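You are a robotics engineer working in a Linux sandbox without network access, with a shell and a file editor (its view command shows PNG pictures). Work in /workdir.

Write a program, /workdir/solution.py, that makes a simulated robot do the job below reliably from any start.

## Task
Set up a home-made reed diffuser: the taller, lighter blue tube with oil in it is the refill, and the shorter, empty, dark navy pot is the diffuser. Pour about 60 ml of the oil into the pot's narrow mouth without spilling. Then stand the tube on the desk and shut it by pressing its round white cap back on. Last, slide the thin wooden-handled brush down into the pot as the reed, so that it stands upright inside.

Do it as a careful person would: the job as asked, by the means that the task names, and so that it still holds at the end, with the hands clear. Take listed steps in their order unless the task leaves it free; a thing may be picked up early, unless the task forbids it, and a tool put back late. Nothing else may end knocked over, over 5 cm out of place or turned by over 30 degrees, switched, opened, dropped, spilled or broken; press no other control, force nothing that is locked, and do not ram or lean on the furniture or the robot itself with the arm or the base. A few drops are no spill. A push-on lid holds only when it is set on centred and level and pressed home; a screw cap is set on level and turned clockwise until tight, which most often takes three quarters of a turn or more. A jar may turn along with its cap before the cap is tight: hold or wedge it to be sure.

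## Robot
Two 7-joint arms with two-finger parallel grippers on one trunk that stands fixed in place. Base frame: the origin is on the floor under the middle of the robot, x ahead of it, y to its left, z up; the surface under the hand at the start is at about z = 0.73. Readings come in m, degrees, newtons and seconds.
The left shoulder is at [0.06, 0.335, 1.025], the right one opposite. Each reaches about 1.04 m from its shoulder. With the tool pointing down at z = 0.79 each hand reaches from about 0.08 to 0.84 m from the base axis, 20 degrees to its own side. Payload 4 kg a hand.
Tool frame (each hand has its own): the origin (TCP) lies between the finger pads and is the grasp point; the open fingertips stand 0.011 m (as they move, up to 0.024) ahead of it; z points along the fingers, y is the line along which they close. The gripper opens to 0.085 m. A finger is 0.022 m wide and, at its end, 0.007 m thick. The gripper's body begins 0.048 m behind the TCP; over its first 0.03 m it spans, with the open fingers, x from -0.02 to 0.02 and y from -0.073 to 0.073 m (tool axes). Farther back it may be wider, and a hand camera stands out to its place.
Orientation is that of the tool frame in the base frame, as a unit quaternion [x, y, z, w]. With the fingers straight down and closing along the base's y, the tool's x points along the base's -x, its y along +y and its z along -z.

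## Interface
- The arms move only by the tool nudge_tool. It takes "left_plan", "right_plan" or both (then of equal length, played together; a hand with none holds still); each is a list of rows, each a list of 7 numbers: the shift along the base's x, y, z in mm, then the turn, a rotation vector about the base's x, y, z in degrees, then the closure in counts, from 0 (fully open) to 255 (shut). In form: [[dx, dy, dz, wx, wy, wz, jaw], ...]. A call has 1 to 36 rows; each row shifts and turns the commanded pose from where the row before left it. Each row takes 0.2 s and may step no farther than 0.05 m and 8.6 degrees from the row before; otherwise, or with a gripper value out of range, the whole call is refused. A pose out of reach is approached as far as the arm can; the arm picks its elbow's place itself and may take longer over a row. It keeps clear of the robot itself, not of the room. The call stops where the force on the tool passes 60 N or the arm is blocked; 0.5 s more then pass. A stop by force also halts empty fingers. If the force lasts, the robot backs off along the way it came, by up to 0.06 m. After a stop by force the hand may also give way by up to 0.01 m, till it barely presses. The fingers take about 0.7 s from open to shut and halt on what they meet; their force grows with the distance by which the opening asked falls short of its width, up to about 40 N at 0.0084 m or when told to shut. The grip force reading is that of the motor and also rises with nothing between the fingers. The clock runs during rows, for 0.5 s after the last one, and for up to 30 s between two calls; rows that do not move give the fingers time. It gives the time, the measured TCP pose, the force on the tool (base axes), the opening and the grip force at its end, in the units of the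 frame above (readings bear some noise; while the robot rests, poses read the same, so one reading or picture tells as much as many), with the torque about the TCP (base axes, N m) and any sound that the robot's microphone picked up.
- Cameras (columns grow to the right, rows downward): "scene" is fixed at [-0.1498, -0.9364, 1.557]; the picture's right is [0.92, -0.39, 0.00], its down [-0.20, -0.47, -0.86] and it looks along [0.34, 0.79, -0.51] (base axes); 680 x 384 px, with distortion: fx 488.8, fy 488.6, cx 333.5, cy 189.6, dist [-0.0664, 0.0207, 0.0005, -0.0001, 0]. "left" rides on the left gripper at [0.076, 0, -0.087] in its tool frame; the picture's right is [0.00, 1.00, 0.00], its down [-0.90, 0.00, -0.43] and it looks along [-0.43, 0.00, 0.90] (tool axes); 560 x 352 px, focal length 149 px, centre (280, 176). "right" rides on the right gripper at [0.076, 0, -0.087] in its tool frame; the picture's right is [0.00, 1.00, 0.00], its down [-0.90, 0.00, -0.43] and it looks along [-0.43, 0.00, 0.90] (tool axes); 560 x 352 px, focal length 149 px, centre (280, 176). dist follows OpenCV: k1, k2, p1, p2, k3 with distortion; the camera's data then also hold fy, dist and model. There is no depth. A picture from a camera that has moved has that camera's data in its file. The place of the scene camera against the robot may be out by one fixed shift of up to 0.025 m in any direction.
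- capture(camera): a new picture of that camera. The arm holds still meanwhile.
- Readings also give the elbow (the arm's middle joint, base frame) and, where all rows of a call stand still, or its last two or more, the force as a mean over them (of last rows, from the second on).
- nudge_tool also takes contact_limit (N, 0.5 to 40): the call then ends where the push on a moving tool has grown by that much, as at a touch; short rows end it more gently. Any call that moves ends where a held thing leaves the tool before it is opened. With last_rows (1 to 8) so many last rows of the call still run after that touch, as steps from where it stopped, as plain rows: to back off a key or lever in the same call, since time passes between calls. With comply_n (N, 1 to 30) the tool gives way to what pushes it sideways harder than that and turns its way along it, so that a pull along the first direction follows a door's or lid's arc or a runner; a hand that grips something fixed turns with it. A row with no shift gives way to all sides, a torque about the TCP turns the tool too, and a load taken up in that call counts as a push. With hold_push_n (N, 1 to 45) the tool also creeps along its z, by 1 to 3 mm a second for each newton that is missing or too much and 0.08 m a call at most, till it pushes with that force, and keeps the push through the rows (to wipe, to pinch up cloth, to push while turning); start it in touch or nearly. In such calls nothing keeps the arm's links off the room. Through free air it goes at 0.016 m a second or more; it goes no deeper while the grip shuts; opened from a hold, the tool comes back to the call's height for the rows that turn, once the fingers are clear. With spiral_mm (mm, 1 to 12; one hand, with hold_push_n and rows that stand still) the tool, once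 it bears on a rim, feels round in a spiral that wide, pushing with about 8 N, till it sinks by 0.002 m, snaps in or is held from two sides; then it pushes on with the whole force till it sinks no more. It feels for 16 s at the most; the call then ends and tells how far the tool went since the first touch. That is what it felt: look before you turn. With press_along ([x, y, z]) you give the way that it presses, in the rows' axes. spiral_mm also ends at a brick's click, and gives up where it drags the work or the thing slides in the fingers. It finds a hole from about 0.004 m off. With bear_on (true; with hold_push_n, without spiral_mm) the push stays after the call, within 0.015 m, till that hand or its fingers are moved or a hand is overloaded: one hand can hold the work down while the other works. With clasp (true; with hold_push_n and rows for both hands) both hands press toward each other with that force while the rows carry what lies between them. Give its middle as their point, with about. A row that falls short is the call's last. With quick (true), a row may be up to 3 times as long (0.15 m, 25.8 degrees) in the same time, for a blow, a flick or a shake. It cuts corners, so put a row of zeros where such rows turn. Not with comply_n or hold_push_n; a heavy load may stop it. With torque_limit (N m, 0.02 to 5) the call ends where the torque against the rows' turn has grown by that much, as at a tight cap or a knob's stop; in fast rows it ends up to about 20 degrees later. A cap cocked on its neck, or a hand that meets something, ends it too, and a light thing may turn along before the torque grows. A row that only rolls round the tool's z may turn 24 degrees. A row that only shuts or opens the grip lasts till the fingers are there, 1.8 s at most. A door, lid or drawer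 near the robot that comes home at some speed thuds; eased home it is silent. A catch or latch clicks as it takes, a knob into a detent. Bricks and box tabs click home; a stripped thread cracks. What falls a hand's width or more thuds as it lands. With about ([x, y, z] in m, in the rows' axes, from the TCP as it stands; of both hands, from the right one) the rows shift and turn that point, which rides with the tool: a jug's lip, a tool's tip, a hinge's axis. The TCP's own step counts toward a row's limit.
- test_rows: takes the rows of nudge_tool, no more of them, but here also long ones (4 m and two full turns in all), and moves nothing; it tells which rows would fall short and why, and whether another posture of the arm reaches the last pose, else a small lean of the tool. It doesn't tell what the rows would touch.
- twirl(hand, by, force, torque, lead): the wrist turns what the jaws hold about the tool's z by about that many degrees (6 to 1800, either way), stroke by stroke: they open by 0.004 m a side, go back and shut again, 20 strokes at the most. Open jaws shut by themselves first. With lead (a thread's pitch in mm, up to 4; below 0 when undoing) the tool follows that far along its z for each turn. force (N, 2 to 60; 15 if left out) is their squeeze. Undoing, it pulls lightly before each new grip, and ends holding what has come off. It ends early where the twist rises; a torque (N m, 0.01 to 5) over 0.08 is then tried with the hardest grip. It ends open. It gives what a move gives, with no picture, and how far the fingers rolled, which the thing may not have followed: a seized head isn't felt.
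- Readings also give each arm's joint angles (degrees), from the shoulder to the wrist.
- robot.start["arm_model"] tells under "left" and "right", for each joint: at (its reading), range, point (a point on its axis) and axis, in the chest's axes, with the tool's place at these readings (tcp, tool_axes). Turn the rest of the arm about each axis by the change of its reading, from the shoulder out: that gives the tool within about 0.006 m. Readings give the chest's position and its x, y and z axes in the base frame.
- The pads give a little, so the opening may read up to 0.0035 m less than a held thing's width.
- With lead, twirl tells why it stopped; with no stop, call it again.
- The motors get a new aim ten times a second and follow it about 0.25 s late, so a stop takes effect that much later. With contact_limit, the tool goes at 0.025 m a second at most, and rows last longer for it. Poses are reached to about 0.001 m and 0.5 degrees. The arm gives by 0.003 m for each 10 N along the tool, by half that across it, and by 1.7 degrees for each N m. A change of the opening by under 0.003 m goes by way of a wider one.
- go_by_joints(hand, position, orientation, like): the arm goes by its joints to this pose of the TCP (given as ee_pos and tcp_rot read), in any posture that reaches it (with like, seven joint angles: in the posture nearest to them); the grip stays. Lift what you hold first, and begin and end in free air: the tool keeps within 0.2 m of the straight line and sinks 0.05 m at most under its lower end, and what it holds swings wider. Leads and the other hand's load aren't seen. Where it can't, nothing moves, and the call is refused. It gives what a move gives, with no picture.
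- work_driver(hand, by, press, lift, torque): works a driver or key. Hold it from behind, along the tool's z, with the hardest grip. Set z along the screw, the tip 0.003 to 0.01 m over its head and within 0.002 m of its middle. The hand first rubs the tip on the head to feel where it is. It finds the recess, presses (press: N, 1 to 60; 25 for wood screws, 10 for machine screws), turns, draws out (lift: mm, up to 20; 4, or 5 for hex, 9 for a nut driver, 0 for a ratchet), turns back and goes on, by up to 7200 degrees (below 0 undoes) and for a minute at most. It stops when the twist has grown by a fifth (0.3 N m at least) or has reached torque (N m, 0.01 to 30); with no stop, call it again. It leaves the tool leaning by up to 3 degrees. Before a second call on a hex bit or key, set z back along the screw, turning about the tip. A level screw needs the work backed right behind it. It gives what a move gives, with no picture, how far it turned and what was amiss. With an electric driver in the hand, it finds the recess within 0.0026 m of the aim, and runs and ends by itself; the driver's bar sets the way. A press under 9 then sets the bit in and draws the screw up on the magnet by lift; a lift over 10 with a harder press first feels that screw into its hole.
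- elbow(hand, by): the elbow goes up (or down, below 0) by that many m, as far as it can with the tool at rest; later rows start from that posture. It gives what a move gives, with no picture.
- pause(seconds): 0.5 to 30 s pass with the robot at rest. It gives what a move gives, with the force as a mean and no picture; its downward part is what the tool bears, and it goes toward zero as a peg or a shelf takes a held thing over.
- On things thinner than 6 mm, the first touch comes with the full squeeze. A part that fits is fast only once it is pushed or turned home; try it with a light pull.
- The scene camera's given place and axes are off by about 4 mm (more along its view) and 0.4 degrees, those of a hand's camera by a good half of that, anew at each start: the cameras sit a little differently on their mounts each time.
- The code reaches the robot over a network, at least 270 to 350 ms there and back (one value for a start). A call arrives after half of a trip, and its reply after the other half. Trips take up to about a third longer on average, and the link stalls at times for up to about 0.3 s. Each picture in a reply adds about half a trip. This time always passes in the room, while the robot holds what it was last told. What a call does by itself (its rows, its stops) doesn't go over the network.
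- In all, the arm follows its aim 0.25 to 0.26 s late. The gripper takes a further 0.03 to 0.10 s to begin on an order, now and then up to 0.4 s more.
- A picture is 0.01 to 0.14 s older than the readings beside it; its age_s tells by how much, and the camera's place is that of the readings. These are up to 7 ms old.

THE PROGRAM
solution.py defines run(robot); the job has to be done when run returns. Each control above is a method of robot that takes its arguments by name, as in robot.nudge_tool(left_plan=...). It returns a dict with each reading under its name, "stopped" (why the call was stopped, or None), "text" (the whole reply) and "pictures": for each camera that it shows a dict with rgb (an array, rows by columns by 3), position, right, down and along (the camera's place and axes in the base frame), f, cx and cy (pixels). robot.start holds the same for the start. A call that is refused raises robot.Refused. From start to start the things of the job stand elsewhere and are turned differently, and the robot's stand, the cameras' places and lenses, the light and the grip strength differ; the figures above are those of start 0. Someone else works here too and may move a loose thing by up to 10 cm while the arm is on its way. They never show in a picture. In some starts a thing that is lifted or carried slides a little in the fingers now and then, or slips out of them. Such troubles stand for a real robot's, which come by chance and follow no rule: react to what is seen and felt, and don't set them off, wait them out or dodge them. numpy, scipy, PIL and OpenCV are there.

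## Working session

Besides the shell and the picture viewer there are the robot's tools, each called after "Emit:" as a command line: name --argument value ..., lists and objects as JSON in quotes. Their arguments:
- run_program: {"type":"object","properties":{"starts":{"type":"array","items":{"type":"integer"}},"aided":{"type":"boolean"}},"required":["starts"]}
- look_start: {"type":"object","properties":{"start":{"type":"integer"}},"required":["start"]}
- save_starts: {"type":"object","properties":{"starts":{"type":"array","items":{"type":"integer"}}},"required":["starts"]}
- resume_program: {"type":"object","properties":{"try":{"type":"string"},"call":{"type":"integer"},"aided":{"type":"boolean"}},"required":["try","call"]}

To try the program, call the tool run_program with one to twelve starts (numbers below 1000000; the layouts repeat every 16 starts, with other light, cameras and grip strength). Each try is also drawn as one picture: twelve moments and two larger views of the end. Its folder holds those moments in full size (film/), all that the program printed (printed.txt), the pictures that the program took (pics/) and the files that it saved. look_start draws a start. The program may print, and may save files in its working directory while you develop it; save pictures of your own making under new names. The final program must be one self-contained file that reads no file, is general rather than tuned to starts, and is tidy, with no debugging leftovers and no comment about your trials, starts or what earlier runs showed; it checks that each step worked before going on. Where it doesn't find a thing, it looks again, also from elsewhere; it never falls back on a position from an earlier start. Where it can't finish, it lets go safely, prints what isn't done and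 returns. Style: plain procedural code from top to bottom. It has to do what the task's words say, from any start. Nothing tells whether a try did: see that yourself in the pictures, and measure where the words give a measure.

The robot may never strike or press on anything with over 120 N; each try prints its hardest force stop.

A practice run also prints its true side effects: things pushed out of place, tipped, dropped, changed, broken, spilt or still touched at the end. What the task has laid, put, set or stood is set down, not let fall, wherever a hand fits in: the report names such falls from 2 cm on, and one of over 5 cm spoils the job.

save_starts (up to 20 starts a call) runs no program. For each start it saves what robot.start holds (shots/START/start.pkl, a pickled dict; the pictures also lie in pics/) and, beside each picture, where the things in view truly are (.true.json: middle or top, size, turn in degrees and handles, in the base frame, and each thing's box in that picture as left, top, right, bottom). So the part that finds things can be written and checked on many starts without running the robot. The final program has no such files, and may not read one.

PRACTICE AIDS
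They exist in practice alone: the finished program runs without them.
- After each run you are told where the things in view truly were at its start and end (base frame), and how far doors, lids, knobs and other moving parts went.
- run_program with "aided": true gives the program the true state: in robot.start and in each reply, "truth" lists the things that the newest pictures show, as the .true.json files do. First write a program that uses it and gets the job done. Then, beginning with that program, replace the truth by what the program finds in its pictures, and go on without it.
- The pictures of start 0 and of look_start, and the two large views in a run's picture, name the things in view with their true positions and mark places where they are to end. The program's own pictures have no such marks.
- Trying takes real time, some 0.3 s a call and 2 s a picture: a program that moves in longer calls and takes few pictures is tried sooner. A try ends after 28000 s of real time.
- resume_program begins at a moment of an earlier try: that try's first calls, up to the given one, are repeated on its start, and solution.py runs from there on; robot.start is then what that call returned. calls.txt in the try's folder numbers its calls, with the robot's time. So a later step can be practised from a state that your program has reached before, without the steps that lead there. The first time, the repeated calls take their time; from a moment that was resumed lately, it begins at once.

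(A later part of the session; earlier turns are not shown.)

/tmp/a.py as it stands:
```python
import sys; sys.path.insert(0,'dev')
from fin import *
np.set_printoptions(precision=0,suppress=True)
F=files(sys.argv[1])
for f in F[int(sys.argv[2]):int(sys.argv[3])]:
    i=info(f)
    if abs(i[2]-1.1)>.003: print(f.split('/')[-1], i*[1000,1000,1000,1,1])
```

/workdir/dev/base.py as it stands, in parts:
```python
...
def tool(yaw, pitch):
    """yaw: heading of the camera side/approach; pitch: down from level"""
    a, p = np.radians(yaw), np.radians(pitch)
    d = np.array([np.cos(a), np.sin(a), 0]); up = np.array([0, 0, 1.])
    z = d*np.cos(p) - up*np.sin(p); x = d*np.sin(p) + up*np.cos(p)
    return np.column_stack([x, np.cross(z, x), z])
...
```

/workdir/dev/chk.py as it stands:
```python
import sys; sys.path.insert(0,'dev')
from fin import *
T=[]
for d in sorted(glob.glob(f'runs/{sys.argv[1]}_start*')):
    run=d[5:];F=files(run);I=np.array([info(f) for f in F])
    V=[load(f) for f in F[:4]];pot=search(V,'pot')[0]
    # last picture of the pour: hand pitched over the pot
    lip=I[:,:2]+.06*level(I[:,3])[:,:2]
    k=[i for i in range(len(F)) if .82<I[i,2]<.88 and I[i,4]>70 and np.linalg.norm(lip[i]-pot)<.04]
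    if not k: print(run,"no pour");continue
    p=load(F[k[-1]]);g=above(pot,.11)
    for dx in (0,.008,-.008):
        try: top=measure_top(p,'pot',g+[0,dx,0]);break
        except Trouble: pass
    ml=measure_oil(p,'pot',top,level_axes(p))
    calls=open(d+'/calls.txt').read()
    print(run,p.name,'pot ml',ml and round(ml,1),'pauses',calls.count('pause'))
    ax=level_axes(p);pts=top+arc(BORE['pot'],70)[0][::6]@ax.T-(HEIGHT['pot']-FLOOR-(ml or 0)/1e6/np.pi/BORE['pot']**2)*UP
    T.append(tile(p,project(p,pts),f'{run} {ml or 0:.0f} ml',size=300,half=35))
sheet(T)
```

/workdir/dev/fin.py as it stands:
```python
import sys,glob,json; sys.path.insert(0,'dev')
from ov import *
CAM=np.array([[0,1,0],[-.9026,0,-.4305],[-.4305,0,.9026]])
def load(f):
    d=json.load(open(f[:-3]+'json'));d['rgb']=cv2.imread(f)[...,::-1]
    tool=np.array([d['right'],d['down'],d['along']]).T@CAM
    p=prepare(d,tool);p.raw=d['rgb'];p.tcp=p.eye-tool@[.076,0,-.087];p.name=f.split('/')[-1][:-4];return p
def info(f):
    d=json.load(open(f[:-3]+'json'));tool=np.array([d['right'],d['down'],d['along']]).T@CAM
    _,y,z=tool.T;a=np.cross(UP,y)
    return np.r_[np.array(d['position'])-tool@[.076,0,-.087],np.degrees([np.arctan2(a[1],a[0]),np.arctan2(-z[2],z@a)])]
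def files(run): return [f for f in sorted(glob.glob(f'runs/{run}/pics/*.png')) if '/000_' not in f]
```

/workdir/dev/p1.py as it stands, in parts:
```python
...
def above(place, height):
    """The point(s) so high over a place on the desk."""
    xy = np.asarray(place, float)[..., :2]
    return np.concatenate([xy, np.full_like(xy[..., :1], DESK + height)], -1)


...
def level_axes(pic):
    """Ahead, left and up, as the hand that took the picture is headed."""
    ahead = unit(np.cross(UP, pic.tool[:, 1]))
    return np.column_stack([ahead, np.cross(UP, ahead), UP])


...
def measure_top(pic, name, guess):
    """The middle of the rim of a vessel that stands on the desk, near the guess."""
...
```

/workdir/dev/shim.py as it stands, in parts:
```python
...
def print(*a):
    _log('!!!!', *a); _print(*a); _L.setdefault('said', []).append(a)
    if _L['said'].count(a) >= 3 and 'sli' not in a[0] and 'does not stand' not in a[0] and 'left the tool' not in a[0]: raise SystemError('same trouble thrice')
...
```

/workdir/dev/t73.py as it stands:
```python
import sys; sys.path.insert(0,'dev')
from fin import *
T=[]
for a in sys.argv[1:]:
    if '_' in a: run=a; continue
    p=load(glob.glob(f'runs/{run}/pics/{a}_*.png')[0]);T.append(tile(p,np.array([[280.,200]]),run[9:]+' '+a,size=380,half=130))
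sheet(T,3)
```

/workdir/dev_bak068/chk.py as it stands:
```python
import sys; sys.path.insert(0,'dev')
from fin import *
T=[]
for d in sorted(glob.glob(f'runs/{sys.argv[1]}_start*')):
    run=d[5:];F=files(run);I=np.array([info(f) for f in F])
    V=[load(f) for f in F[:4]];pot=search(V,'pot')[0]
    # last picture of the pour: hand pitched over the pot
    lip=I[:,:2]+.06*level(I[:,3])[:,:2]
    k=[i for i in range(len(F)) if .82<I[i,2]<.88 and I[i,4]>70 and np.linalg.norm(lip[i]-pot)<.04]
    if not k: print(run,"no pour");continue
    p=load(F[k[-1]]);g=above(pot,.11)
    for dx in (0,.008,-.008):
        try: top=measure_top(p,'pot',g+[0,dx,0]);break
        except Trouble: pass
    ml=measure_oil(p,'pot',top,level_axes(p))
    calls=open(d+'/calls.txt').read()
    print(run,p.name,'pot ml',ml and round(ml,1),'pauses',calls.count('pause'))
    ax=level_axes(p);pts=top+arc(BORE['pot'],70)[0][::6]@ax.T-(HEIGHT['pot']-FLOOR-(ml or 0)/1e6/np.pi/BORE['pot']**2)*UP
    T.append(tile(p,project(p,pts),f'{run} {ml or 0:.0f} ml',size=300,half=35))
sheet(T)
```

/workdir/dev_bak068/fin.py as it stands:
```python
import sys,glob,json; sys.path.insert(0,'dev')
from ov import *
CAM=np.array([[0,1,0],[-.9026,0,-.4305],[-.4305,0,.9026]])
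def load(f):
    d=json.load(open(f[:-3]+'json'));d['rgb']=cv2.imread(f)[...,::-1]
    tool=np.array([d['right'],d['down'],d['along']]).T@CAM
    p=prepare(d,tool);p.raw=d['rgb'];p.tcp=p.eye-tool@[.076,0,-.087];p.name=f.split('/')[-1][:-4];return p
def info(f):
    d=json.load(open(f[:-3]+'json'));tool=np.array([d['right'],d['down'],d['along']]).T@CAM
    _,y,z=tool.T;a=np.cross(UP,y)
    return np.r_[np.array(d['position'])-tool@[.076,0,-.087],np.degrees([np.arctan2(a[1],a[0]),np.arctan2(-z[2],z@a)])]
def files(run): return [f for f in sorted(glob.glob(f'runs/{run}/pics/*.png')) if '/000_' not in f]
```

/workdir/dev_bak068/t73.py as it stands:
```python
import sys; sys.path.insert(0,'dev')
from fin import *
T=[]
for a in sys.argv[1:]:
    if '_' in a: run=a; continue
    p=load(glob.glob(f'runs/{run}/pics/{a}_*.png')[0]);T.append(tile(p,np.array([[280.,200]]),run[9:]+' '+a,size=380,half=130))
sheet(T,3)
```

Emit:
run_program --starts '[195,196,197,198,199,200,201,202,203,204,205,206]' --aided false

```text
start 195: the program ran to its end; ended at 436 s after 180 calls; force stops 0; side effects: none; picture: runs/072_start195/film.png
truly, at the start (base frame, m): ball tube middle [0.485, -0.064, 0.797], turned -47.0 degrees; brush pot middle [0.393, 0.196, 0.785], turned 116.0 degrees; dusting brush middle [0.4, -0.222, 0.734], turned -180.0 degrees; brush pot top [0.393, 0.196, 0.736], turned 116.0 degrees; sponge middle [0.545, 0.13, 0.746]; ball tube cap middle [0.35, -0.15, 0.741], turned 180.0 degrees; table tennis ball middle [0.57, -0.115, 0.754], turned -15.0 degrees; table tennis ball middle [0.585, -0.18, 0.754], turned 179.0 degrees; mug middle [0.57, 0.3, 0.777], turned -140.0 degrees; table tennis ball middle [0.598, -0.07, 0.754], turned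 -112.0 degrees; ball tray middle [0.61, -0.13, 0.746], turned 180.0 degrees; table tennis ball middle [0.64, -0.125, 0.754], turned 82.0 degrees; cracked ball middle [0.646, -0.197, 0.751], turned -83.0 degrees; plastic tub middle [0.817, 0.012, 0.956], turned 180.0 degrees; usb stick middle [0.586, -0.325, 0.734], turned -110.0 degrees; table tennis ball middle [0.65, -0.065, 0.754], turned 151.0 degrees
truly, at the end (base frame, m): ball tube middle [0.477, -0.004, 0.797], turned -52.0 degrees; brush pot middle [0.393, 0.196, 0.785], turned 116.0 degrees; dusting brush middle [0.385, 0.178, 0.833], turned 150.0 degrees; brush pot top [0.393, 0.196, 0.736], turned 116.0 degrees; mug middle [0.57, 0.3, 0.777], turned -140.0 degrees; table tennis ball middle [0.585, -0.18, 0.754], turned 179.0 degrees; usb stick middle [0.586, -0.325, 0.734], turned -110.0 degrees; cracked ball middle [0.646, -0.197, 0.751], turned -83.0 degrees; ball tube cap middle [0.477, -0.004, 0.868], turned 180.0 degrees; sponge middle [0.545, 0.13, 0.746]; table tennis ball middle [0.57, -0.115, 0.754], turned -15.0 degrees; table tennis ball middle [0.64, -0.125, 0.754], turned 82.0 degrees; ball tray middle [0.61, -0.13, 0.746], turned 180.0 degrees; table tennis ball middle [0.598, -0.07, 0.754], turned -112.0 degrees; plastic tub middle [0.817, 0.012, 0.956], turned 180.0 degrees; table tennis ball middle [0.65, -0.065, 0.754], turned 151.0 degrees
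While bringing the brush to the pot: a move was stopped in row 9 (left hand): the held thing left the tool; the commanded pose is now the measured one.
While standing the brush in the pot: the brush does not stand in the pot.

start 196: the program ran to its end; ended at 392 s after 152 calls; force stops 0; side effects: none; picture: runs/072_start196/film.png
truly, at the start (base frame, m): ball tube middle [0.454, -0.153, 0.797], turned 92.0 degrees; brush pot middle [0.322, 0.301, 0.785], turned 2.0 degrees; dusting brush middle [0.4, -0.272, 0.734], turned -180.0 degrees; brush pot top [0.322, 0.301, 0.736], turned 2.0 degrees; table tennis ball middle [0.585, -0.23, 0.754], turned 179.0 degrees; table tennis ball middle [0.57, -0.165, 0.754], turned -15.0 degrees; ball tube cap middle [0.35, -0.2, 0.741], turned 180.0 degrees; cracked ball middle [0.646, -0.247, 0.751], turned -83.0 degrees; table tennis ball middle [0.598, -0.12, 0.754], turned -112.0 degrees; table tennis ball middle [0.64, -0.175, 0.754], turned 82.0 degrees; ball tray middle [0.61, -0.18, 0.746], turned 180.0 degrees; usb stick middle [0.586, -0.375, 0.734], turned -110.0 degrees; table tennis ball middle [0.65, -0.115, 0.754], turned 151.0 degrees; mug middle [0.57, 0.25, 0.777], turned -140.0 degrees; sponge middle [0.545, 0.08, 0.746]; plastic tub middle [0.817, -0.038, 0.956], turned 180.0 degrees
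truly, at the end (base frame, m): ball tube middle [0.468, -0.055, 0.797], turned 94.0 degrees; brush pot middle [0.322, 0.301, 0.785], turned 2.0 degrees; dusting brush middle [0.335, 0.286, 0.833], turned -139.0 degrees; brush pot top [0.322, 0.301, 0.736], turned 2.0 degrees; mug middle [0.57, 0.25, 0.777], turned -140.0 degrees; ball tube cap middle [0.467, -0.055, 0.869], turned 180.0 degrees; table tennis ball middle [0.585, -0.23, 0.754], turned 179.0 degrees; cracked ball middle [0.646, -0.247, 0.751], turned -83.0 degrees; table tennis ball middle [0.57, -0.165, 0.754], turned -15.0 degrees; usb stick middle [0.586, -0.375, 0.734], turned -110.0 degrees; table tennis ball middle [0.64, -0.175, 0.754], turned 82.0 degrees; ball tray middle [0.61, -0.18, 0.746], turned 180.0 degrees; table tennis ball middle [0.598, -0.12, 0.754], turned -112.0 degrees; table tennis ball middle [0.65, -0.115, 0.754], turned 151.0 degrees; sponge middle [0.545, 0.08, 0.746]

start 197: the program ran to its end; ended at 413 s after 161 calls; force stops 0; side effects: none; picture: runs/072_start197/film.png
truly, at the start (base frame, m): ball tube middle [0.417, -0.045, 0.797], turned -155.0 degrees; brush pot middle [0.52, 0.017, 0.785], turned 85.0 degrees; dusting brush middle [0.4, -0.222, 0.734], turned -180.0 degrees; brush pot top [0.52, 0.017, 0.736], turned 85.0 degrees; sponge middle [0.545, 0.13, 0.746]; mug middle [0.57, 0.3, 0.777], turned -140.0 degrees; ball tube cap middle [0.35, -0.15, 0.741], turned 180.0 degrees; table tennis ball middle [0.598, -0.07, 0.754], turned -112.0 degrees; plastic tub middle [0.817, 0.012, 0.956], turned -180.0 degrees; table tennis ball middle [0.585, -0.18, 0.754], turned 179.0 degrees; table tennis ball middle [0.57, -0.115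, 0.754], turned -15.0 degrees; table tennis ball middle [0.65, -0.065, 0.754], turned 151.0 degrees; usb stick middle [0.586, -0.325, 0.734], turned -110.0 degrees; cracked ball middle [0.646, -0.197, 0.751], turned -83.0 degrees
truly, at the end (base frame, m): ball tube middle [0.387, 0.016, 0.797], turned -155.0 degrees; brush pot middle [0.52, 0.017, 0.785], turned 85.0 degrees; dusting brush middle [0.519, -0.003, 0.834], turned 179.0 degrees; brush pot top [0.52, 0.017, 0.736], turned 85.0 degrees; mug middle [0.57, 0.3, 0.777], turned -140.0 degrees; table tennis ball middle [0.585, -0.18, 0.754], turned 179.0 degrees; usb stick middle [0.586, -0.325, 0.734], turned -110.0 degrees; cracked ball middle [0.646, -0.197, 0.751], turned -83.0 degrees; table tennis ball middle [0.57, -0.115, 0.754], turned -15.0 degrees; sponge middle [0.545, 0.13, 0.746]; ball tube cap middle [0.387, 0.016, 0.868], turned 180.0 degrees; table tennis ball middle [0.64, -0.125, 0.754], turned 82.0 degrees; ball tray middle [0.61, -0.13, 0.746], turned -180.0 degrees; table tennis ball middle [0.598, -0.07, 0.754], turned -112.0 degrees; plastic tub middle [0.817, 0.012, 0.956], turned -180.0 degrees; table tennis ball middle [0.65, -0.065, 0.754], turned 151.0 degrees

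start 198: the program ran to its end; ended at 353 s after 138 calls; force stops 0; side effects: none; picture: runs/072_start198/film.png
truly, at the start (base frame, m): ball tube middle [0.376, -0.015, 0.797], turned 63.0 degrees; brush pot middle [0.279, 0.028, 0.785], turned 151.0 degrees; dusting brush middle [0.4, -0.222, 0.734], turned -180.0 degrees; brush pot top [0.279, 0.028, 0.736], turned 151.0 degrees; ball tube cap middle [0.35, -0.15, 0.741], turned 180.0 degrees; sponge middle [0.545, 0.13, 0.746]; table tennis ball middle [0.585, -0.18, 0.754], turned 179.0 degrees; mug middle [0.57, 0.3, 0.777], turned -140.0 degrees; table tennis ball middle [0.57, -0.115, 0.754], turned -15.0 degrees; table tennis ball middle [0.598, -0.07, 0.754], turned -112.0 degrees; cracked ball middle [0.646, -0.197, 0.751], turned -83.0 degrees; ball tray middle [0.61, -0.13, 0.746], turned 180.0 degrees; usb stick middle [0.586, -0.325, 0.734], turned -110.0 degrees; table tennis ball middle [0.64, -0.125, 0.754], turned 82.0 degrees; plastic tub middle [0.817, 0.012, 0.956], turned 180.0 degrees; table tennis ball middle [0.65, -0.065, 0.754], turned 151.0 degrees
truly, at the end (base frame, m): ball tube middle [0.417, 0.017, 0.797], turned 66.0 degrees; brush pot middle [0.279, 0.028, 0.785], turned 151.0 degrees; dusting brush middle [0.289, 0.011, 0.834], turned -148.0 degrees; brush pot top [0.279, 0.028, 0.736], turned 151.0 degrees; mug middle [0.57, 0.3, 0.777], turned -140.0 degrees; table tennis ball middle [0.585, -0.18, 0.754], turned 179.0 degrees; usb stick middle [0.586, -0.325, 0.734], turned -110.0 degrees; cracked ball middle [0.646, -0.197, 0.751], turned -83.0 degrees; ball tube cap middle [0.417, 0.017, 0.868], turned 180.0 degrees; sponge middle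 [0.545, 0.13, 0.746]; table tennis ball middle [0.57, -0.115, 0.754], turned -15.0 degrees; table tennis ball middle [0.64, -0.125, 0.754], turned 82.0 degrees; ball tray middle [0.61, -0.13, 0.746], turned 180.0 degrees; table tennis ball middle [0.598, -0.07, 0.754], turned -112.0 degrees; plastic tub middle [0.817, 0.012, 0.956], turned 180.0 degrees; table tennis ball middle [0.65, -0.065, 0.754], turned 151.0 degrees
truly, parts that move: top pedestal drawer slides from 0 (shut) to 455 (open) mm: 0 at the start, 0 to 0 on the way, 0 at the end

start 199: the program ran to its end; ended at 339 s after 140 calls; force stops 0; side effects: none; picture: runs/072_start199/film.png
truly, at the start (base frame, m): ball tube middle [0.447, -0.066, 0.797], turned -112.0 degrees; brush pot middle [0.481, 0.093, 0.785], turned -67.0 degrees; dusting brush middle [0.45, -0.222, 0.734], turned -180.0 degrees; brush pot top [0.481, 0.093, 0.736], turned -67.0 degrees; sponge middle [0.595, 0.13, 0.746]; mug middle [0.62, 0.3, 0.777], turned -140.0 degrees; ball tube cap middle [0.4, -0.15, 0.741], turned 180.0 degrees; table tennis ball middle [0.648, -0.07, 0.754], turned -112.0 degrees; table tennis ball middle [0.62, -0.115, 0.754], turned -15.0 degrees
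truly, at the end (base frame, m): ball tube middle [0.383, -0.004, 0.797], turned -112.0 degrees; brush pot middle [0.481, 0.093, 0.785], turned -67.0 degrees; dusting brush middle [0.491, 0.076, 0.834], turned -150.0 degrees; brush pot top [0.481, 0.093, 0.736], turned -67.0 degrees; mug middle [0.62, 0.3, 0.777], turned -140.0 degrees; usb stick middle [0.636, -0.325, 0.734], turned -110.0 degrees; table tennis ball middle [0.635, -0.18, 0.754], turned 179.0 degrees; cracked ball middle [0.696, -0.197, 0.751], turned -83.0 degrees; sponge middle [0.595, 0.13, 0.746]; table tennis ball middle [0.62, -0.115, 0.754], turned -15.0 degrees; ball tube cap middle [0.383, -0.004, 0.869], turned -180.0 degrees; table tennis ball middle [0.69, -0.125, 0.754], turned 82.0 degrees; ball tray middle [0.66, -0.13, 0.746], turned 180.0 degrees; table tennis ball middle [0.648, -0.07, 0.754], turned -112.0 degrees; table tennis ball middle [0.7, -0.065, 0.754], turned 151.0 degrees
truly, parts that move: top pedestal drawer slides from 0 (shut) to 455 (open) mm: 0 at the start, 0 to 0 on the way, 0 at the end

start 200: the program ran to its end; ended at 341 s after 138 calls; force stops 0; side effects: none; picture: runs/072_start200/film.png
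truly, at the start (base frame, m): ball tube middle [0.457, -0.074, 0.797], turned 124.0 degrees; brush pot middle [0.409, 0.01, 0.785], turned 139.0 degrees; dusting brush middle [0.4, -0.222, 0.734], turned -180.0 degrees; brush pot top [0.409, 0.01, 0.736], turned 139.0 degrees; sponge middle [0.545, 0.13, 0.746]; table tennis ball middle [0.598, -0.07, 0.754], turned -112.0 degrees; table tennis ball middle [0.57, -0.115, 0.754], turned -15.0 degrees; table tennis ball middle [0.65, -0.065, 0.754], turned 151.0 degrees; plastic tub middle [0.817, 0.012, 0.956], turned -180.0 degrees; mug middle [0.57, 0.3, 0.777], turned -140.0 degrees; ball tube cap middle [0.35, -0.15, 0.741], turned 180.0 degrees; table tennis ball middle [0.64, -0.125, 0.754], turned 82.0 degrees; ball tray middle [0.61, -0.13, 0.746], turned -180.0 degrees; table tennis ball middle [0.585, -0.18, 0.754], turned 179.0 degrees; wooden riser middle [0.817, 0.012, 0.809], turned -180.0 degrees; cracked ball middle [0.646, -0.197, 0.751], turned -83.0 degrees
truly, at the end (base frame, m): ball tube middle [0.499, -0.055, 0.797], turned 125.0 degrees; brush pot middle [0.409, 0.01, 0.785], turned 139.0 degrees; dusting brush middle [0.393, -0.001, 0.834], turned 121.0 degrees; brush pot top [0.409, 0.01, 0.736], turned 139.0 degrees; mug middle [0.57, 0.3, 0.777], turned -140.0 degrees; ball tube cap middle [0.499, -0.055, 0.868], turned 180.0 degrees; table tennis ball middle [0.585, -0.18, 0.754], turned 179.0 degrees; usb stick middle [0.586, -0.325, 0.734], turned -110.0 degrees; cracked ball middle [0.646, -0.197, 0.751], turned -83.0 degrees; sponge middle [0.545, 0.13, 0.746]; table tennis ball middle [0.57, -0.115, 0.754], turned -15.0 degrees; table tennis ball middle [0.64, -0.125, 0.754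], turned 82.0 degrees; ball tray middle [0.61, -0.13, 0.746], turned -180.0 degrees; table tennis ball middle [0.598, -0.07, 0.754], turned -112.0 degrees; plastic tub middle [0.817, 0.012, 0.956], turned -180.0 degrees; table tennis ball middle [0.65, -0.065, 0.754], turned 151.0 degrees

start 201: the program ran to its end; ended at 347 s after 140 calls; force stops 0; side effects: none; picture: runs/072_start201/film.png
truly, at the start (base frame, m): ball tube middle [0.456, -0.059, 0.797], turned -24.0 degrees; brush pot middle [0.567, -0.033, 0.785], turned -17.0 degrees; dusting brush middle [0.45, -0.272, 0.734], turned -180.0 degrees; brush pot top [0.567, -0.033, 0.736], turned -17.0 degrees; ball tube cap middle [0.4, -0.2, 0.741], turned 180.0 degrees; sponge middle [0.595, 0.08, 0.746]; mug middle [0.62, 0.25, 0.777], turned -140.0 degrees
truly, at the end (base frame, m): ball tube middle [0.438, -0.009, 0.797], turned -23.0 degrees; brush pot middle [0.567, -0.033, 0.785], turned -17.0 degrees; dusting brush middle [0.562, -0.019, 0.828], turned -151.0 degrees; brush pot top [0.567, -0.033, 0.736], turned -17.0 degrees; mug middle [0.62, 0.25, 0.777], turned -140.0 degrees; table tennis ball middle [0.635, -0.23, 0.754], turned 179.0 degrees; table tennis ball middle [0.62, -0.165, 0.754], turned -15.0 degrees; ball tube cap middle [0.438, -0.009, 0.869], turned -180.0 degrees; usb stick middle [0.636, -0.375, 0.734], turned -110.0 degrees; cracked ball middle [0.696, -0.247, 0.751], turned -83.0 degrees; table tennis ball middle [0.69, -0.175, 0.754], turned 82.0 degrees; ball tray middle [0.66, -0.18, 0.746], turned 180.0 degrees; table tennis ball middle [0.648, -0.12, 0.754], turned -112.0 degrees; sponge middle [0.595, 0.08, 0.746]; table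 tennis ball middle [0.7, -0.115, 0.754], turned 151.0 degrees; plastic tub middle [0.867, -0.038, 0.956], turned 180.0 degrees

start 202: the program ran to its end; ended at 354 s after 140 calls; force stops 0; side effects: none; picture: runs/072_start202/film.png
truly, at the start (base frame, m): ball tube middle [0.398, -0.071, 0.797], turned 34.0 degrees; brush pot middle [0.34, 0.163, 0.785], turned 102.0 degrees; dusting brush middle [0.4, -0.222, 0.734], turned -180.0 degrees; brush pot top [0.34, 0.163, 0.736], turned 102.0 degrees; ball tube cap middle [0.35, -0.15, 0.741], turned 180.0 degrees; table tennis ball middle [0.585, -0.18, 0.754], turned 179.0 degrees; table tennis ball middle [0.57, -0.115, 0.754], turned -15.0 degrees; sponge middle [0.545, 0.13, 0.746]; usb stick middle [0.586, -0.325, 0.734], turned -110.0 degrees
truly, at the end (base frame, m): ball tube middle [0.404, 0.023, 0.797], turned 35.0 degrees; brush pot middle [0.34, 0.163, 0.785], turned 102.0 degrees; dusting brush middle [0.329, 0.147, 0.833], turned 150.0 degrees; brush pot top [0.34, 0.163, 0.736], turned 102.0 degrees; mug middle [0.57, 0.3, 0.777], turned -140.0 degrees; table tennis ball middle [0.585, -0.18, 0.754], turned 179.0 degrees; usb stick middle [0.586, -0.325, 0.734], turned -110.0 degrees; cracked ball middle [0.646, -0.197, 0.751], turned -83.0 degrees; ball tube cap middle [0.404, 0.023, 0.869], turned 180.0 degrees; sponge middle [0.545, 0.13, 0.746]; table tennis ball middle [0.57, -0.115, 0.754], turned -15.0 degrees; table tennis ball middle [0.64, -0.125, 0.754], turned 82.0 degrees; ball tray middle [0.61, -0.13, 0.746], turned -180.0 degrees; table tennis ball middle [0.598, -0.07, 0.754], turned -112.0 degrees; plastic tub middle [0.817, 0.012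, 0.956], turned -180.0 degrees; table tennis ball middle [0.65, -0.065, 0.754], turned 151.0 degrees
truly, parts that move: top pedestal drawer slides from 0 (shut) to 455 (open) mm: 0 at the start, 0 to 0 on the way, 0 at the end

start 203: the program ran to its end; ended at 343 s after 142 calls; force stops 0; side effects: none; picture: runs/072_start203/film.png
truly, at the start (base frame, m): ball tube middle [0.505, -0.055, 0.797], turned -123.0 degrees; brush pot middle [0.396, -0.064, 0.785], turned 132.0 degrees; dusting brush middle [0.45, -0.272, 0.734], turned -180.0 degrees; brush pot top [0.396, -0.064, 0.736], turned 132.0 degrees; usb stick middle [0.636, -0.375, 0.734], turned -110.0 degrees; ball tube cap middle [0.4, -0.2, 0.741], turned 180.0 degrees; table tennis ball middle [0.635, -0.23, 0.754], turned 179.0 degrees; sponge middle [0.595, 0.08, 0.746]; cracked ball middle [0.696, -0.247, 0.751], turned -83.0 degrees; table tennis ball middle [0.62, -0.165, 0.754], turned -15.0 degrees; ball tray middle [0.66, -0.18, 0.746], turned 180.0 degrees
truly, at the end (base frame, m): ball tube middle [0.527, -0.054, 0.797], turned -127.0 degrees; brush pot middle [0.396, -0.064, 0.785], turned 132.0 degrees; dusting brush middle [0.403, -0.082, 0.833], turned -165.0 degrees; brush pot top [0.396, -0.064, 0.736], turned 132.0 degrees; ball tube cap middle [0.527, -0.055, 0.869], turned -180.0 degrees; mug middle [0.62, 0.25, 0.777], turned -140.0 degrees; table tennis ball middle [0.635, -0.23, 0.754], turned 179.0 degrees; table tennis ball middle [0.62, -0.165, 0.754], turned -15.0 degrees; cracked ball middle [0.696, -0.247, 0.751], turned -83.0 degrees; usb stick middle [0.636, -0.375, 0.734], turned -110.0 degrees; table tennis ball middle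 [0.69, -0.175, 0.754], turned 82.0 degrees; ball tray middle [0.66, -0.18, 0.746], turned 180.0 degrees; table tennis ball middle [0.648, -0.12, 0.754], turned -112.0 degrees; sponge middle [0.595, 0.08, 0.746]; table tennis ball middle [0.7, -0.115, 0.754], turned 151.0 degrees; plastic tub middle [0.867, -0.038, 0.956], turned 180.0 degrees

start 204: the program ran to its end; ended at 579 s after 234 calls; force stops 0; side effects: none; picture: runs/072_start204/film.png
truly, at the start (base frame, m): ball tube middle [0.495, -0.145, 0.797], turned -85.0 degrees; brush pot middle [0.364, -0.116, 0.785], turned -39.0 degrees; dusting brush middle [0.4, -0.272, 0.734], turned -180.0 degrees; brush pot top [0.364, -0.116, 0.736], turned -39.0 degrees; plastic tub middle [0.817, -0.038, 0.956], turned 180.0 degrees; sponge middle [0.545, 0.08, 0.746]; table tennis ball middle [0.598, -0.12, 0.754], turned -112.0 degrees; wooden riser middle [0.817, -0.038, 0.809], turned 180.0 degrees; table tennis ball middle [0.65, -0.115, 0.754], turned 151.0 degrees; table tennis ball middle [0.57, -0.165, 0.754], turned -15.0 degrees; usb stick middle [0.586, -0.375, 0.734], turned -110.0 degrees; table tennis ball middle [0.64, -0.175, 0.754], turned 82.0 degrees; ball tray middle [0.61, -0.18, 0.746], turned 180.0 degrees; table tennis ball middle [0.585, -0.23, 0.754], turned 179.0 degrees; mug middle [0.57, 0.25, 0.777], turned -140.0 degrees; ball tube cap middle [0.35, -0.2, 0.741], turned 180.0 degrees
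truly, at the end (base frame, m): ball tube middle [0.499, -0.099, 0.797], turned -83.0 degrees; brush pot middle [0.364, -0.116, 0.785], turned -39.0 degrees; dusting brush middle [0.369, -0.098, 0.833], turned -15.0 degrees; brush pot top [0.364, -0.116, 0.736], turned -39.0 degrees; ball tube cap middle [0.499, -0.099, 0.868], turned -180.0 degrees; mug middle [0.57, 0.25, 0.777], turned -140.0 degrees; table tennis ball middle [0.585, -0.23, 0.754], turned 179.0 degrees; cracked ball middle [0.646, -0.247, 0.751], turned -83.0 degrees; table tennis ball middle [0.57, -0.165, 0.754], turned -15.0 degrees; usb stick middle [0.586, -0.375, 0.734], turned -110.0 degrees; table tennis ball middle [0.64, -0.175, 0.754], turned 82.0 degrees; ball tray middle [0.61, -0.18, 0.746], turned 180.0 degrees; table tennis ball middle [0.598, -0.12, 0.754], turned -112.0 degrees; table tennis ball middle [0.65, -0.115, 0.754], turned 151.0 degrees; sponge middle [0.545, 0.08, 0.746]
While pouring the oil and standing the tube on the desk: the tube has slipped in the fingers.
While pouring the oil and standing the tube on the desk: the tube has slipped in the fingers.

start 205: the program ran to its end; ended at 378 s after 146 calls; force stops 0; side effects: none; picture: runs/072_start205/film.png
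truly, at the start (base frame, m): ball tube middle [0.394, 0.042, 0.797], turned -61.0 degrees; brush pot middle [0.41, 0.336, 0.785], turned -92.0 degrees; dusting brush middle [0.4, -0.172, 0.734], turned -180.0 degrees; brush pot top [0.41, 0.336, 0.736], turned -92.0 degrees; sponge middle [0.545, 0.18, 0.746]; ball tube cap middle [0.35, -0.1, 0.741], turned 180.0 degrees; mug middle [0.57, 0.35, 0.777], turned -140.0 degrees
truly, at the end (base frame, m): ball tube middle [0.368, 0.058, 0.797], turned -60.0 degrees; brush pot middle [0.41, 0.336, 0.785], turned -92.0 degrees; dusting brush middle [0.414, 0.317, 0.834], turned -164.0 degrees; brush pot top [0.41, 0.336, 0.736], turned -92.0 degrees; mug middle [0.57, 0.35, 0.777], turned -140.0 degrees; usb stick middle [0.586, -0.275, 0.734], turned -110.0 degrees; sponge middle [0.545, 0.18, 0.746]; ball tube cap middle [0.368, 0.058, 0.869], turned 180.0 degrees; table tennis ball middle [0.585, -0.13, 0.754], turned 179.0 degrees; cracked ball middle [0.646, -0.147, 0.751], turned -83.0 degrees; plastic tub middle [0.817, 0.062, 0.956], turned 180.0 degrees; table tennis ball middle [0.57, -0.065, 0.754], turned -15.0 degrees; table tennis ball middle [0.64, -0.075, 0.754], turned 82.0 degrees; ball tray middle [0.61, -0.08, 0.746], turned 180.0 degrees; gamepad plug middle [0.673, -0.511, 0.742], turned 13.0 degrees; wooden riser middle [0.817, 0.062, 0.809], turned 180.0 degrees

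start 206: the program ran to its end; ended at 356 s after 146 calls; force stops 0; side effects: none; picture: runs/072_start206/film.png
truly, at the start (base frame, m): ball tube middle [0.489, -0.12, 0.797], turned -121.0 degrees; brush pot middle [0.347, 0.058, 0.785], turned -38.0 degrees; dusting brush middle [0.4, -0.222, 0.734], turned -180.0 degrees; brush pot top [0.347, 0.058, 0.736], turned -38.0 degrees; ball tube cap middle [0.35, -0.15, 0.741], turned 180.0 degrees
truly, at the end (base frame, m): ball tube middle [0.5, -0.05, 0.797], turned -127.0 degrees; brush pot middle [0.347, 0.058, 0.785], turned -38.0 degrees; dusting brush middle [0.352, 0.039, 0.833], turned -164.0 degrees; brush pot top [0.347, 0.058, 0.736], turned -38.0 degrees; mug middle [0.57, 0.3, 0.777], turned -140.0 degrees; ball tube cap middle [0.5, -0.05, 0.869], turned 180.0 degrees; table tennis ball middle [0.585, -0.18, 0.754], turned 179.0 degrees; usb stick middle [0.586, -0.325, 0.734], turned -110.0 degrees; cracked ball middle [0.646, -0.197, 0.751], turned -83.0 degrees; sponge middle [0.545, 0.13, 0.746]; table tennis ball middle [0.57, -0.115, 0.754], turned -15.0 degrees; table tennis ball middle [0.64, -0.125, 0.754], turned 82.0 degrees; ball tray middle [0.61, -0.13, 0.746], turned 180.0 degrees; table tennis ball middle [0.598, -0.07, 0.754], turned -112.0 degrees; plastic tub middle [0.817, 0.012, 0.956], turned 180.0 degrees; table tennis ball middle [0.65, -0.065, 0.754], turned 151.0 degrees
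```

```bash
cd /workdir; python dev/chk.py 072 | awk '{printf "%s %s %s; ", $1,$5,$7}'; echo; python /tmp/a.py 072_start201 -10 300; python /tmp/a.py 072_start197 -12 300; python dev/t73.py 072_start201 $(python /tmp/a.py 072_start201 -7 300 | cut -c1-3)
```

```text
072_start195 61.7 3; 072_start196 61.7 3; 072_start197 54.5 5; 072_start198 63.7 3; 072_start199 57.4 3; 072_start200 63.5 3; 072_start201 59.3 3; 072_start202 59.6 3; 072_start203 56.1 3; 072_start204 59.7 3; 072_start205 60.1 3; 072_start206 60.5 3; 
140_right.png [ 450. -213.  786.   90.  105.]
144_right.png [ 568. -109.  979.   90.  105.]
146_right.png [ 567.  -66. 1065.   90.   15.]
148_right.png [ 568.  -65. 1018.   90.   15.]
153_right.png [568. -81. 893.  90.  12.]
156_right.png [568. -81. 893.  90.  12.]
158_right.png [ 395. -149.  927.   89.  100.]
160_right.png [ 396. -154.  809.   90.  100.]
167_right.png [ 398. -164.  786.   90.  100.]
170_right.png [520. -53. 974.  90. 100.]
172_right.png [ 516.   -8. 1065.   90.   10.]
174_right.png [ 518.   -9. 1019.   90.   10.]
179_right.png [517. -26. 892.  90.   7.]
182_right.png [517. -26. 892.  90.   7.]
```

View /workdir/dev/v.png

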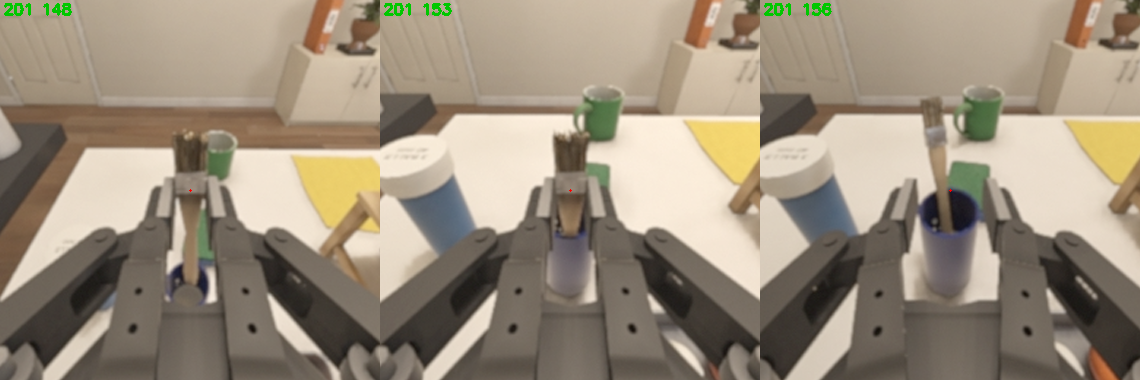

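```bash
cd /workdir && cat > dev/t80.py <<'E'
import sys; sys.path.insert(0,'dev')
from fin import *
POT={183:(.481,.093),184:(.409,.01),185:(.567,-.033),186:(.34,.163),187:(.396,-.064),188:(.364,-.116),189:(.41,.336),190:(.347,.058),191:(.45,.331),192:(.303,.355),193:(.312,.259),194:(.485,.196),195:(.393,.196),196:(.322,.301),197:(.52,.017),198:(.279,.028)}
POT={k%16:np.array(v) for k,v in POT.items()}
if __name__=='__main__':
 for r in sys.argv[1:]:
  for d in sorted(glob.glob(f'runs/{r}_start*')):
    n=int(d.split('start')[1]);pot=above(POT[n%16],.11);F=files(d[5:]);I=np.array([info(f) for f in F])
    ov=[k for k in range(len(F)) if .94<I[k,2]<1 and I[k,4]>85]
    lo=[k for k in range(len(F)) if .87<I[k,2]<.915 and I[k,4]<25]
    if not ov or not lo: continue
    k=ov[-1];lo=[j for j in lo if j>k]
    if not lo: continue
    p=load(F[k]);ax=level_axes(p)
    try: top=measure_top(p,'pot',pot)
    except Trouble: print(n,'moved');continue
    j=lo[0];q=load(F[j]);fer=q.tcp+q.tool[:,2]*.021
    e=load(F[j-1]);fe=e.tcp+e.tool[:,2]*.021
    print(n,F[j].split('_')[-1][0],'head %4.0f pitch %3.0f'%(I[k,3],I[k,4]),'mouth err',(top-pot)@ax*1000,'entry %.1f'%((fe-pot)@ax[:,0]*1000),'ferrule',(fer-pot)@ax*1000)
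E
python dev/t80.py 068 071 072
```

```text
164 r head  135 pitch 100 mouth err [ 2.1 -4.4  4.8] entry -2.4 ferrule [-19.1  -6.1  50.1]
172 l head -105 pitch 105 mouth err [-3.6 -0.3 -3.9] entry -10.1 ferrule [-24.7  -1.1  47.7]
173 l head  105 pitch 100 mouth err [3.  0.4 3.7] entry -2.1 ferrule [-17.8   0.3  50.1]
174 r head  105 pitch 105 mouth err [-1.5  0.1 -1.4] entry -11.4 ferrule [-25.4  -1.   54.3]
175 l head   75 pitch 105 mouth err [ 2.7 -2.   6.4] entry -4.5 ferrule [-19.8  -1.4  46.3]
176 l head  105 pitch 105 mouth err [-2.3  0.8  2.6] entry -9.4 ferrule [-24.6   0.6  46.2]
177 r head  135 pitch 105 mouth err [ 0.2 -0.1 -0.4] entry -7.6 ferrule [-23.2   0.9  52.8]
178 r head  120 pitch 100 mouth err [-0.3  2.6  0.4] entry -7.6 ferrule [-22.6   2.8  47.9]
179 l head   60 pitch 105 mouth err [ 0.6 -2.7  0.3] entry -6.7 ferrule [-22.7  -3.8  50.4]
180 r head  135 pitch 100 mouth err [-1.3 -0.7 -3.8] entry -6.2 ferrule [-21.9  -0.3  52.1]
181 r head   90 pitch 100 mouth err [-3.5  3.9 -4.6] entry -10.9 ferrule [-26.9   3.5  53.6]
182 r head  120 pitch 105 mouth err [2.5 2.4 4.4] entry -5.0 ferrule [-19.7   2.4  47.7]
183 r head  120 pitch 105 mouth err [-0.9 -1.1  2.9] entry -7.7 ferrule [-23.7  -2.7  50.4]
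184 l head   30 pitch 100 mouth err [ 0.5 -1.3  3.5] entry -7.5 ferrule [-22.6  -0.9  47.6]
185 r head   90 pitch 105 mouth err [-1.4 -0.8 -1.6] entry -9.8 ferrule [-24.3  -0.9  54.5]
186 r head   -0 pitch 100 mouth err [-1.8  0.2 -0.2] entry -8.8 ferrule [-25.4   2.   51.7]
187 r head  105 pitch 100 mouth err [-1.  -1.8 -2.9] entry -6.8 ferrule [-22.4  -2.6  54.6]
188 l head -105 pitch 110 mouth err [0.3 0.2 2.3] entry -8.8 ferrule [-23.6   0.1  46.8]
189 l head   75 pitch 105 mouth err [1.5 2.2 2.7] entry -4.6 ferrule [-20.7   3.3  51.1]
190 r head  105 pitch 105 mouth err [ 1.8 -2.4  3.5] entry -5.4 ferrule [-21.7  -4.1  50.6]
191 l head   76 pitch 105 mouth err [-0.8 -0.6 -1.2] entry -6.8 ferrule [-23.2  -0.1  53.2]
192 l head  105 pitch 105 mouth err [-3.   0.2 -3.9] entry -10.9 ferrule [-25.6  -0.5  52. ]
193 r head  135 pitch 100 mouth err [3.2 1.5 4.6] entry -2.9 ferrule [-17.4   2.   50.8]
194 r head  105 pitch 100 mouth err [-4.4  0.7 -2.7] entry -10.2 ferrule [-25.7   1.6  49.2]
195 l head   60 pitch 100 mouth err [ 0.6 -0.4  3.3] entry -5.6 ferrule [-20.1  -1.2  45. ]
196 r head  135 pitch 100 mouth err [ 2.4  2.  -3.2] entry -2.3 ferrule [-17.6   1.6  54.4]
197 r head   90 pitch 100 mouth err [0.3 2.1 2.1] entry -5.5 ferrule [-21.8   3.1  48.9]
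198 r head  120 pitch 100 mouth err [-2.9  0.6 -2.1] entry -8.6 ferrule [-23.7  -0.3  47.6]
199 r head  120 pitch 105 mouth err [-1.  -0.3 -0. ] entry -8.9 ferrule [-23.   -1.9  51. ]
200 l head   30 pitch 100 mouth err [-0.3 -1.5 -0.2] entry -7.9 ferrule [-22.4  -1.8  51.8]
201 r head   90 pitch 105 mouth err [-3.9 -0.4 -2.9] entry -11.4 ferrule [-27.5  -0.9  48.6]
202 l head   60 pitch 105 mouth err [2.7 1.8 0.9] entry -5.8 ferrule [-20.4   1.8  52.1]
203 r head  105 pitch 100 mouth err [ 1.4 -2.1  3.7] entry -5.1 ferrule [-20.1  -3.3  48.7]
204 l head -105 pitch 105 mouth err [-1.3 -0.5  6.1] entry -9.0 ferrule [-24.1  -0.   45.8]
205 l head  105 pitch 105 mouth err [-1.8  0.8 -1.8] entry -9.5 ferrule [-25.4   0.6  52.3]
206 r head  105 pitch 105 mouth err [ 1.5 -0.5  1.2] entry -5.6 ferrule [-20.4  -1.3  53.5]
```

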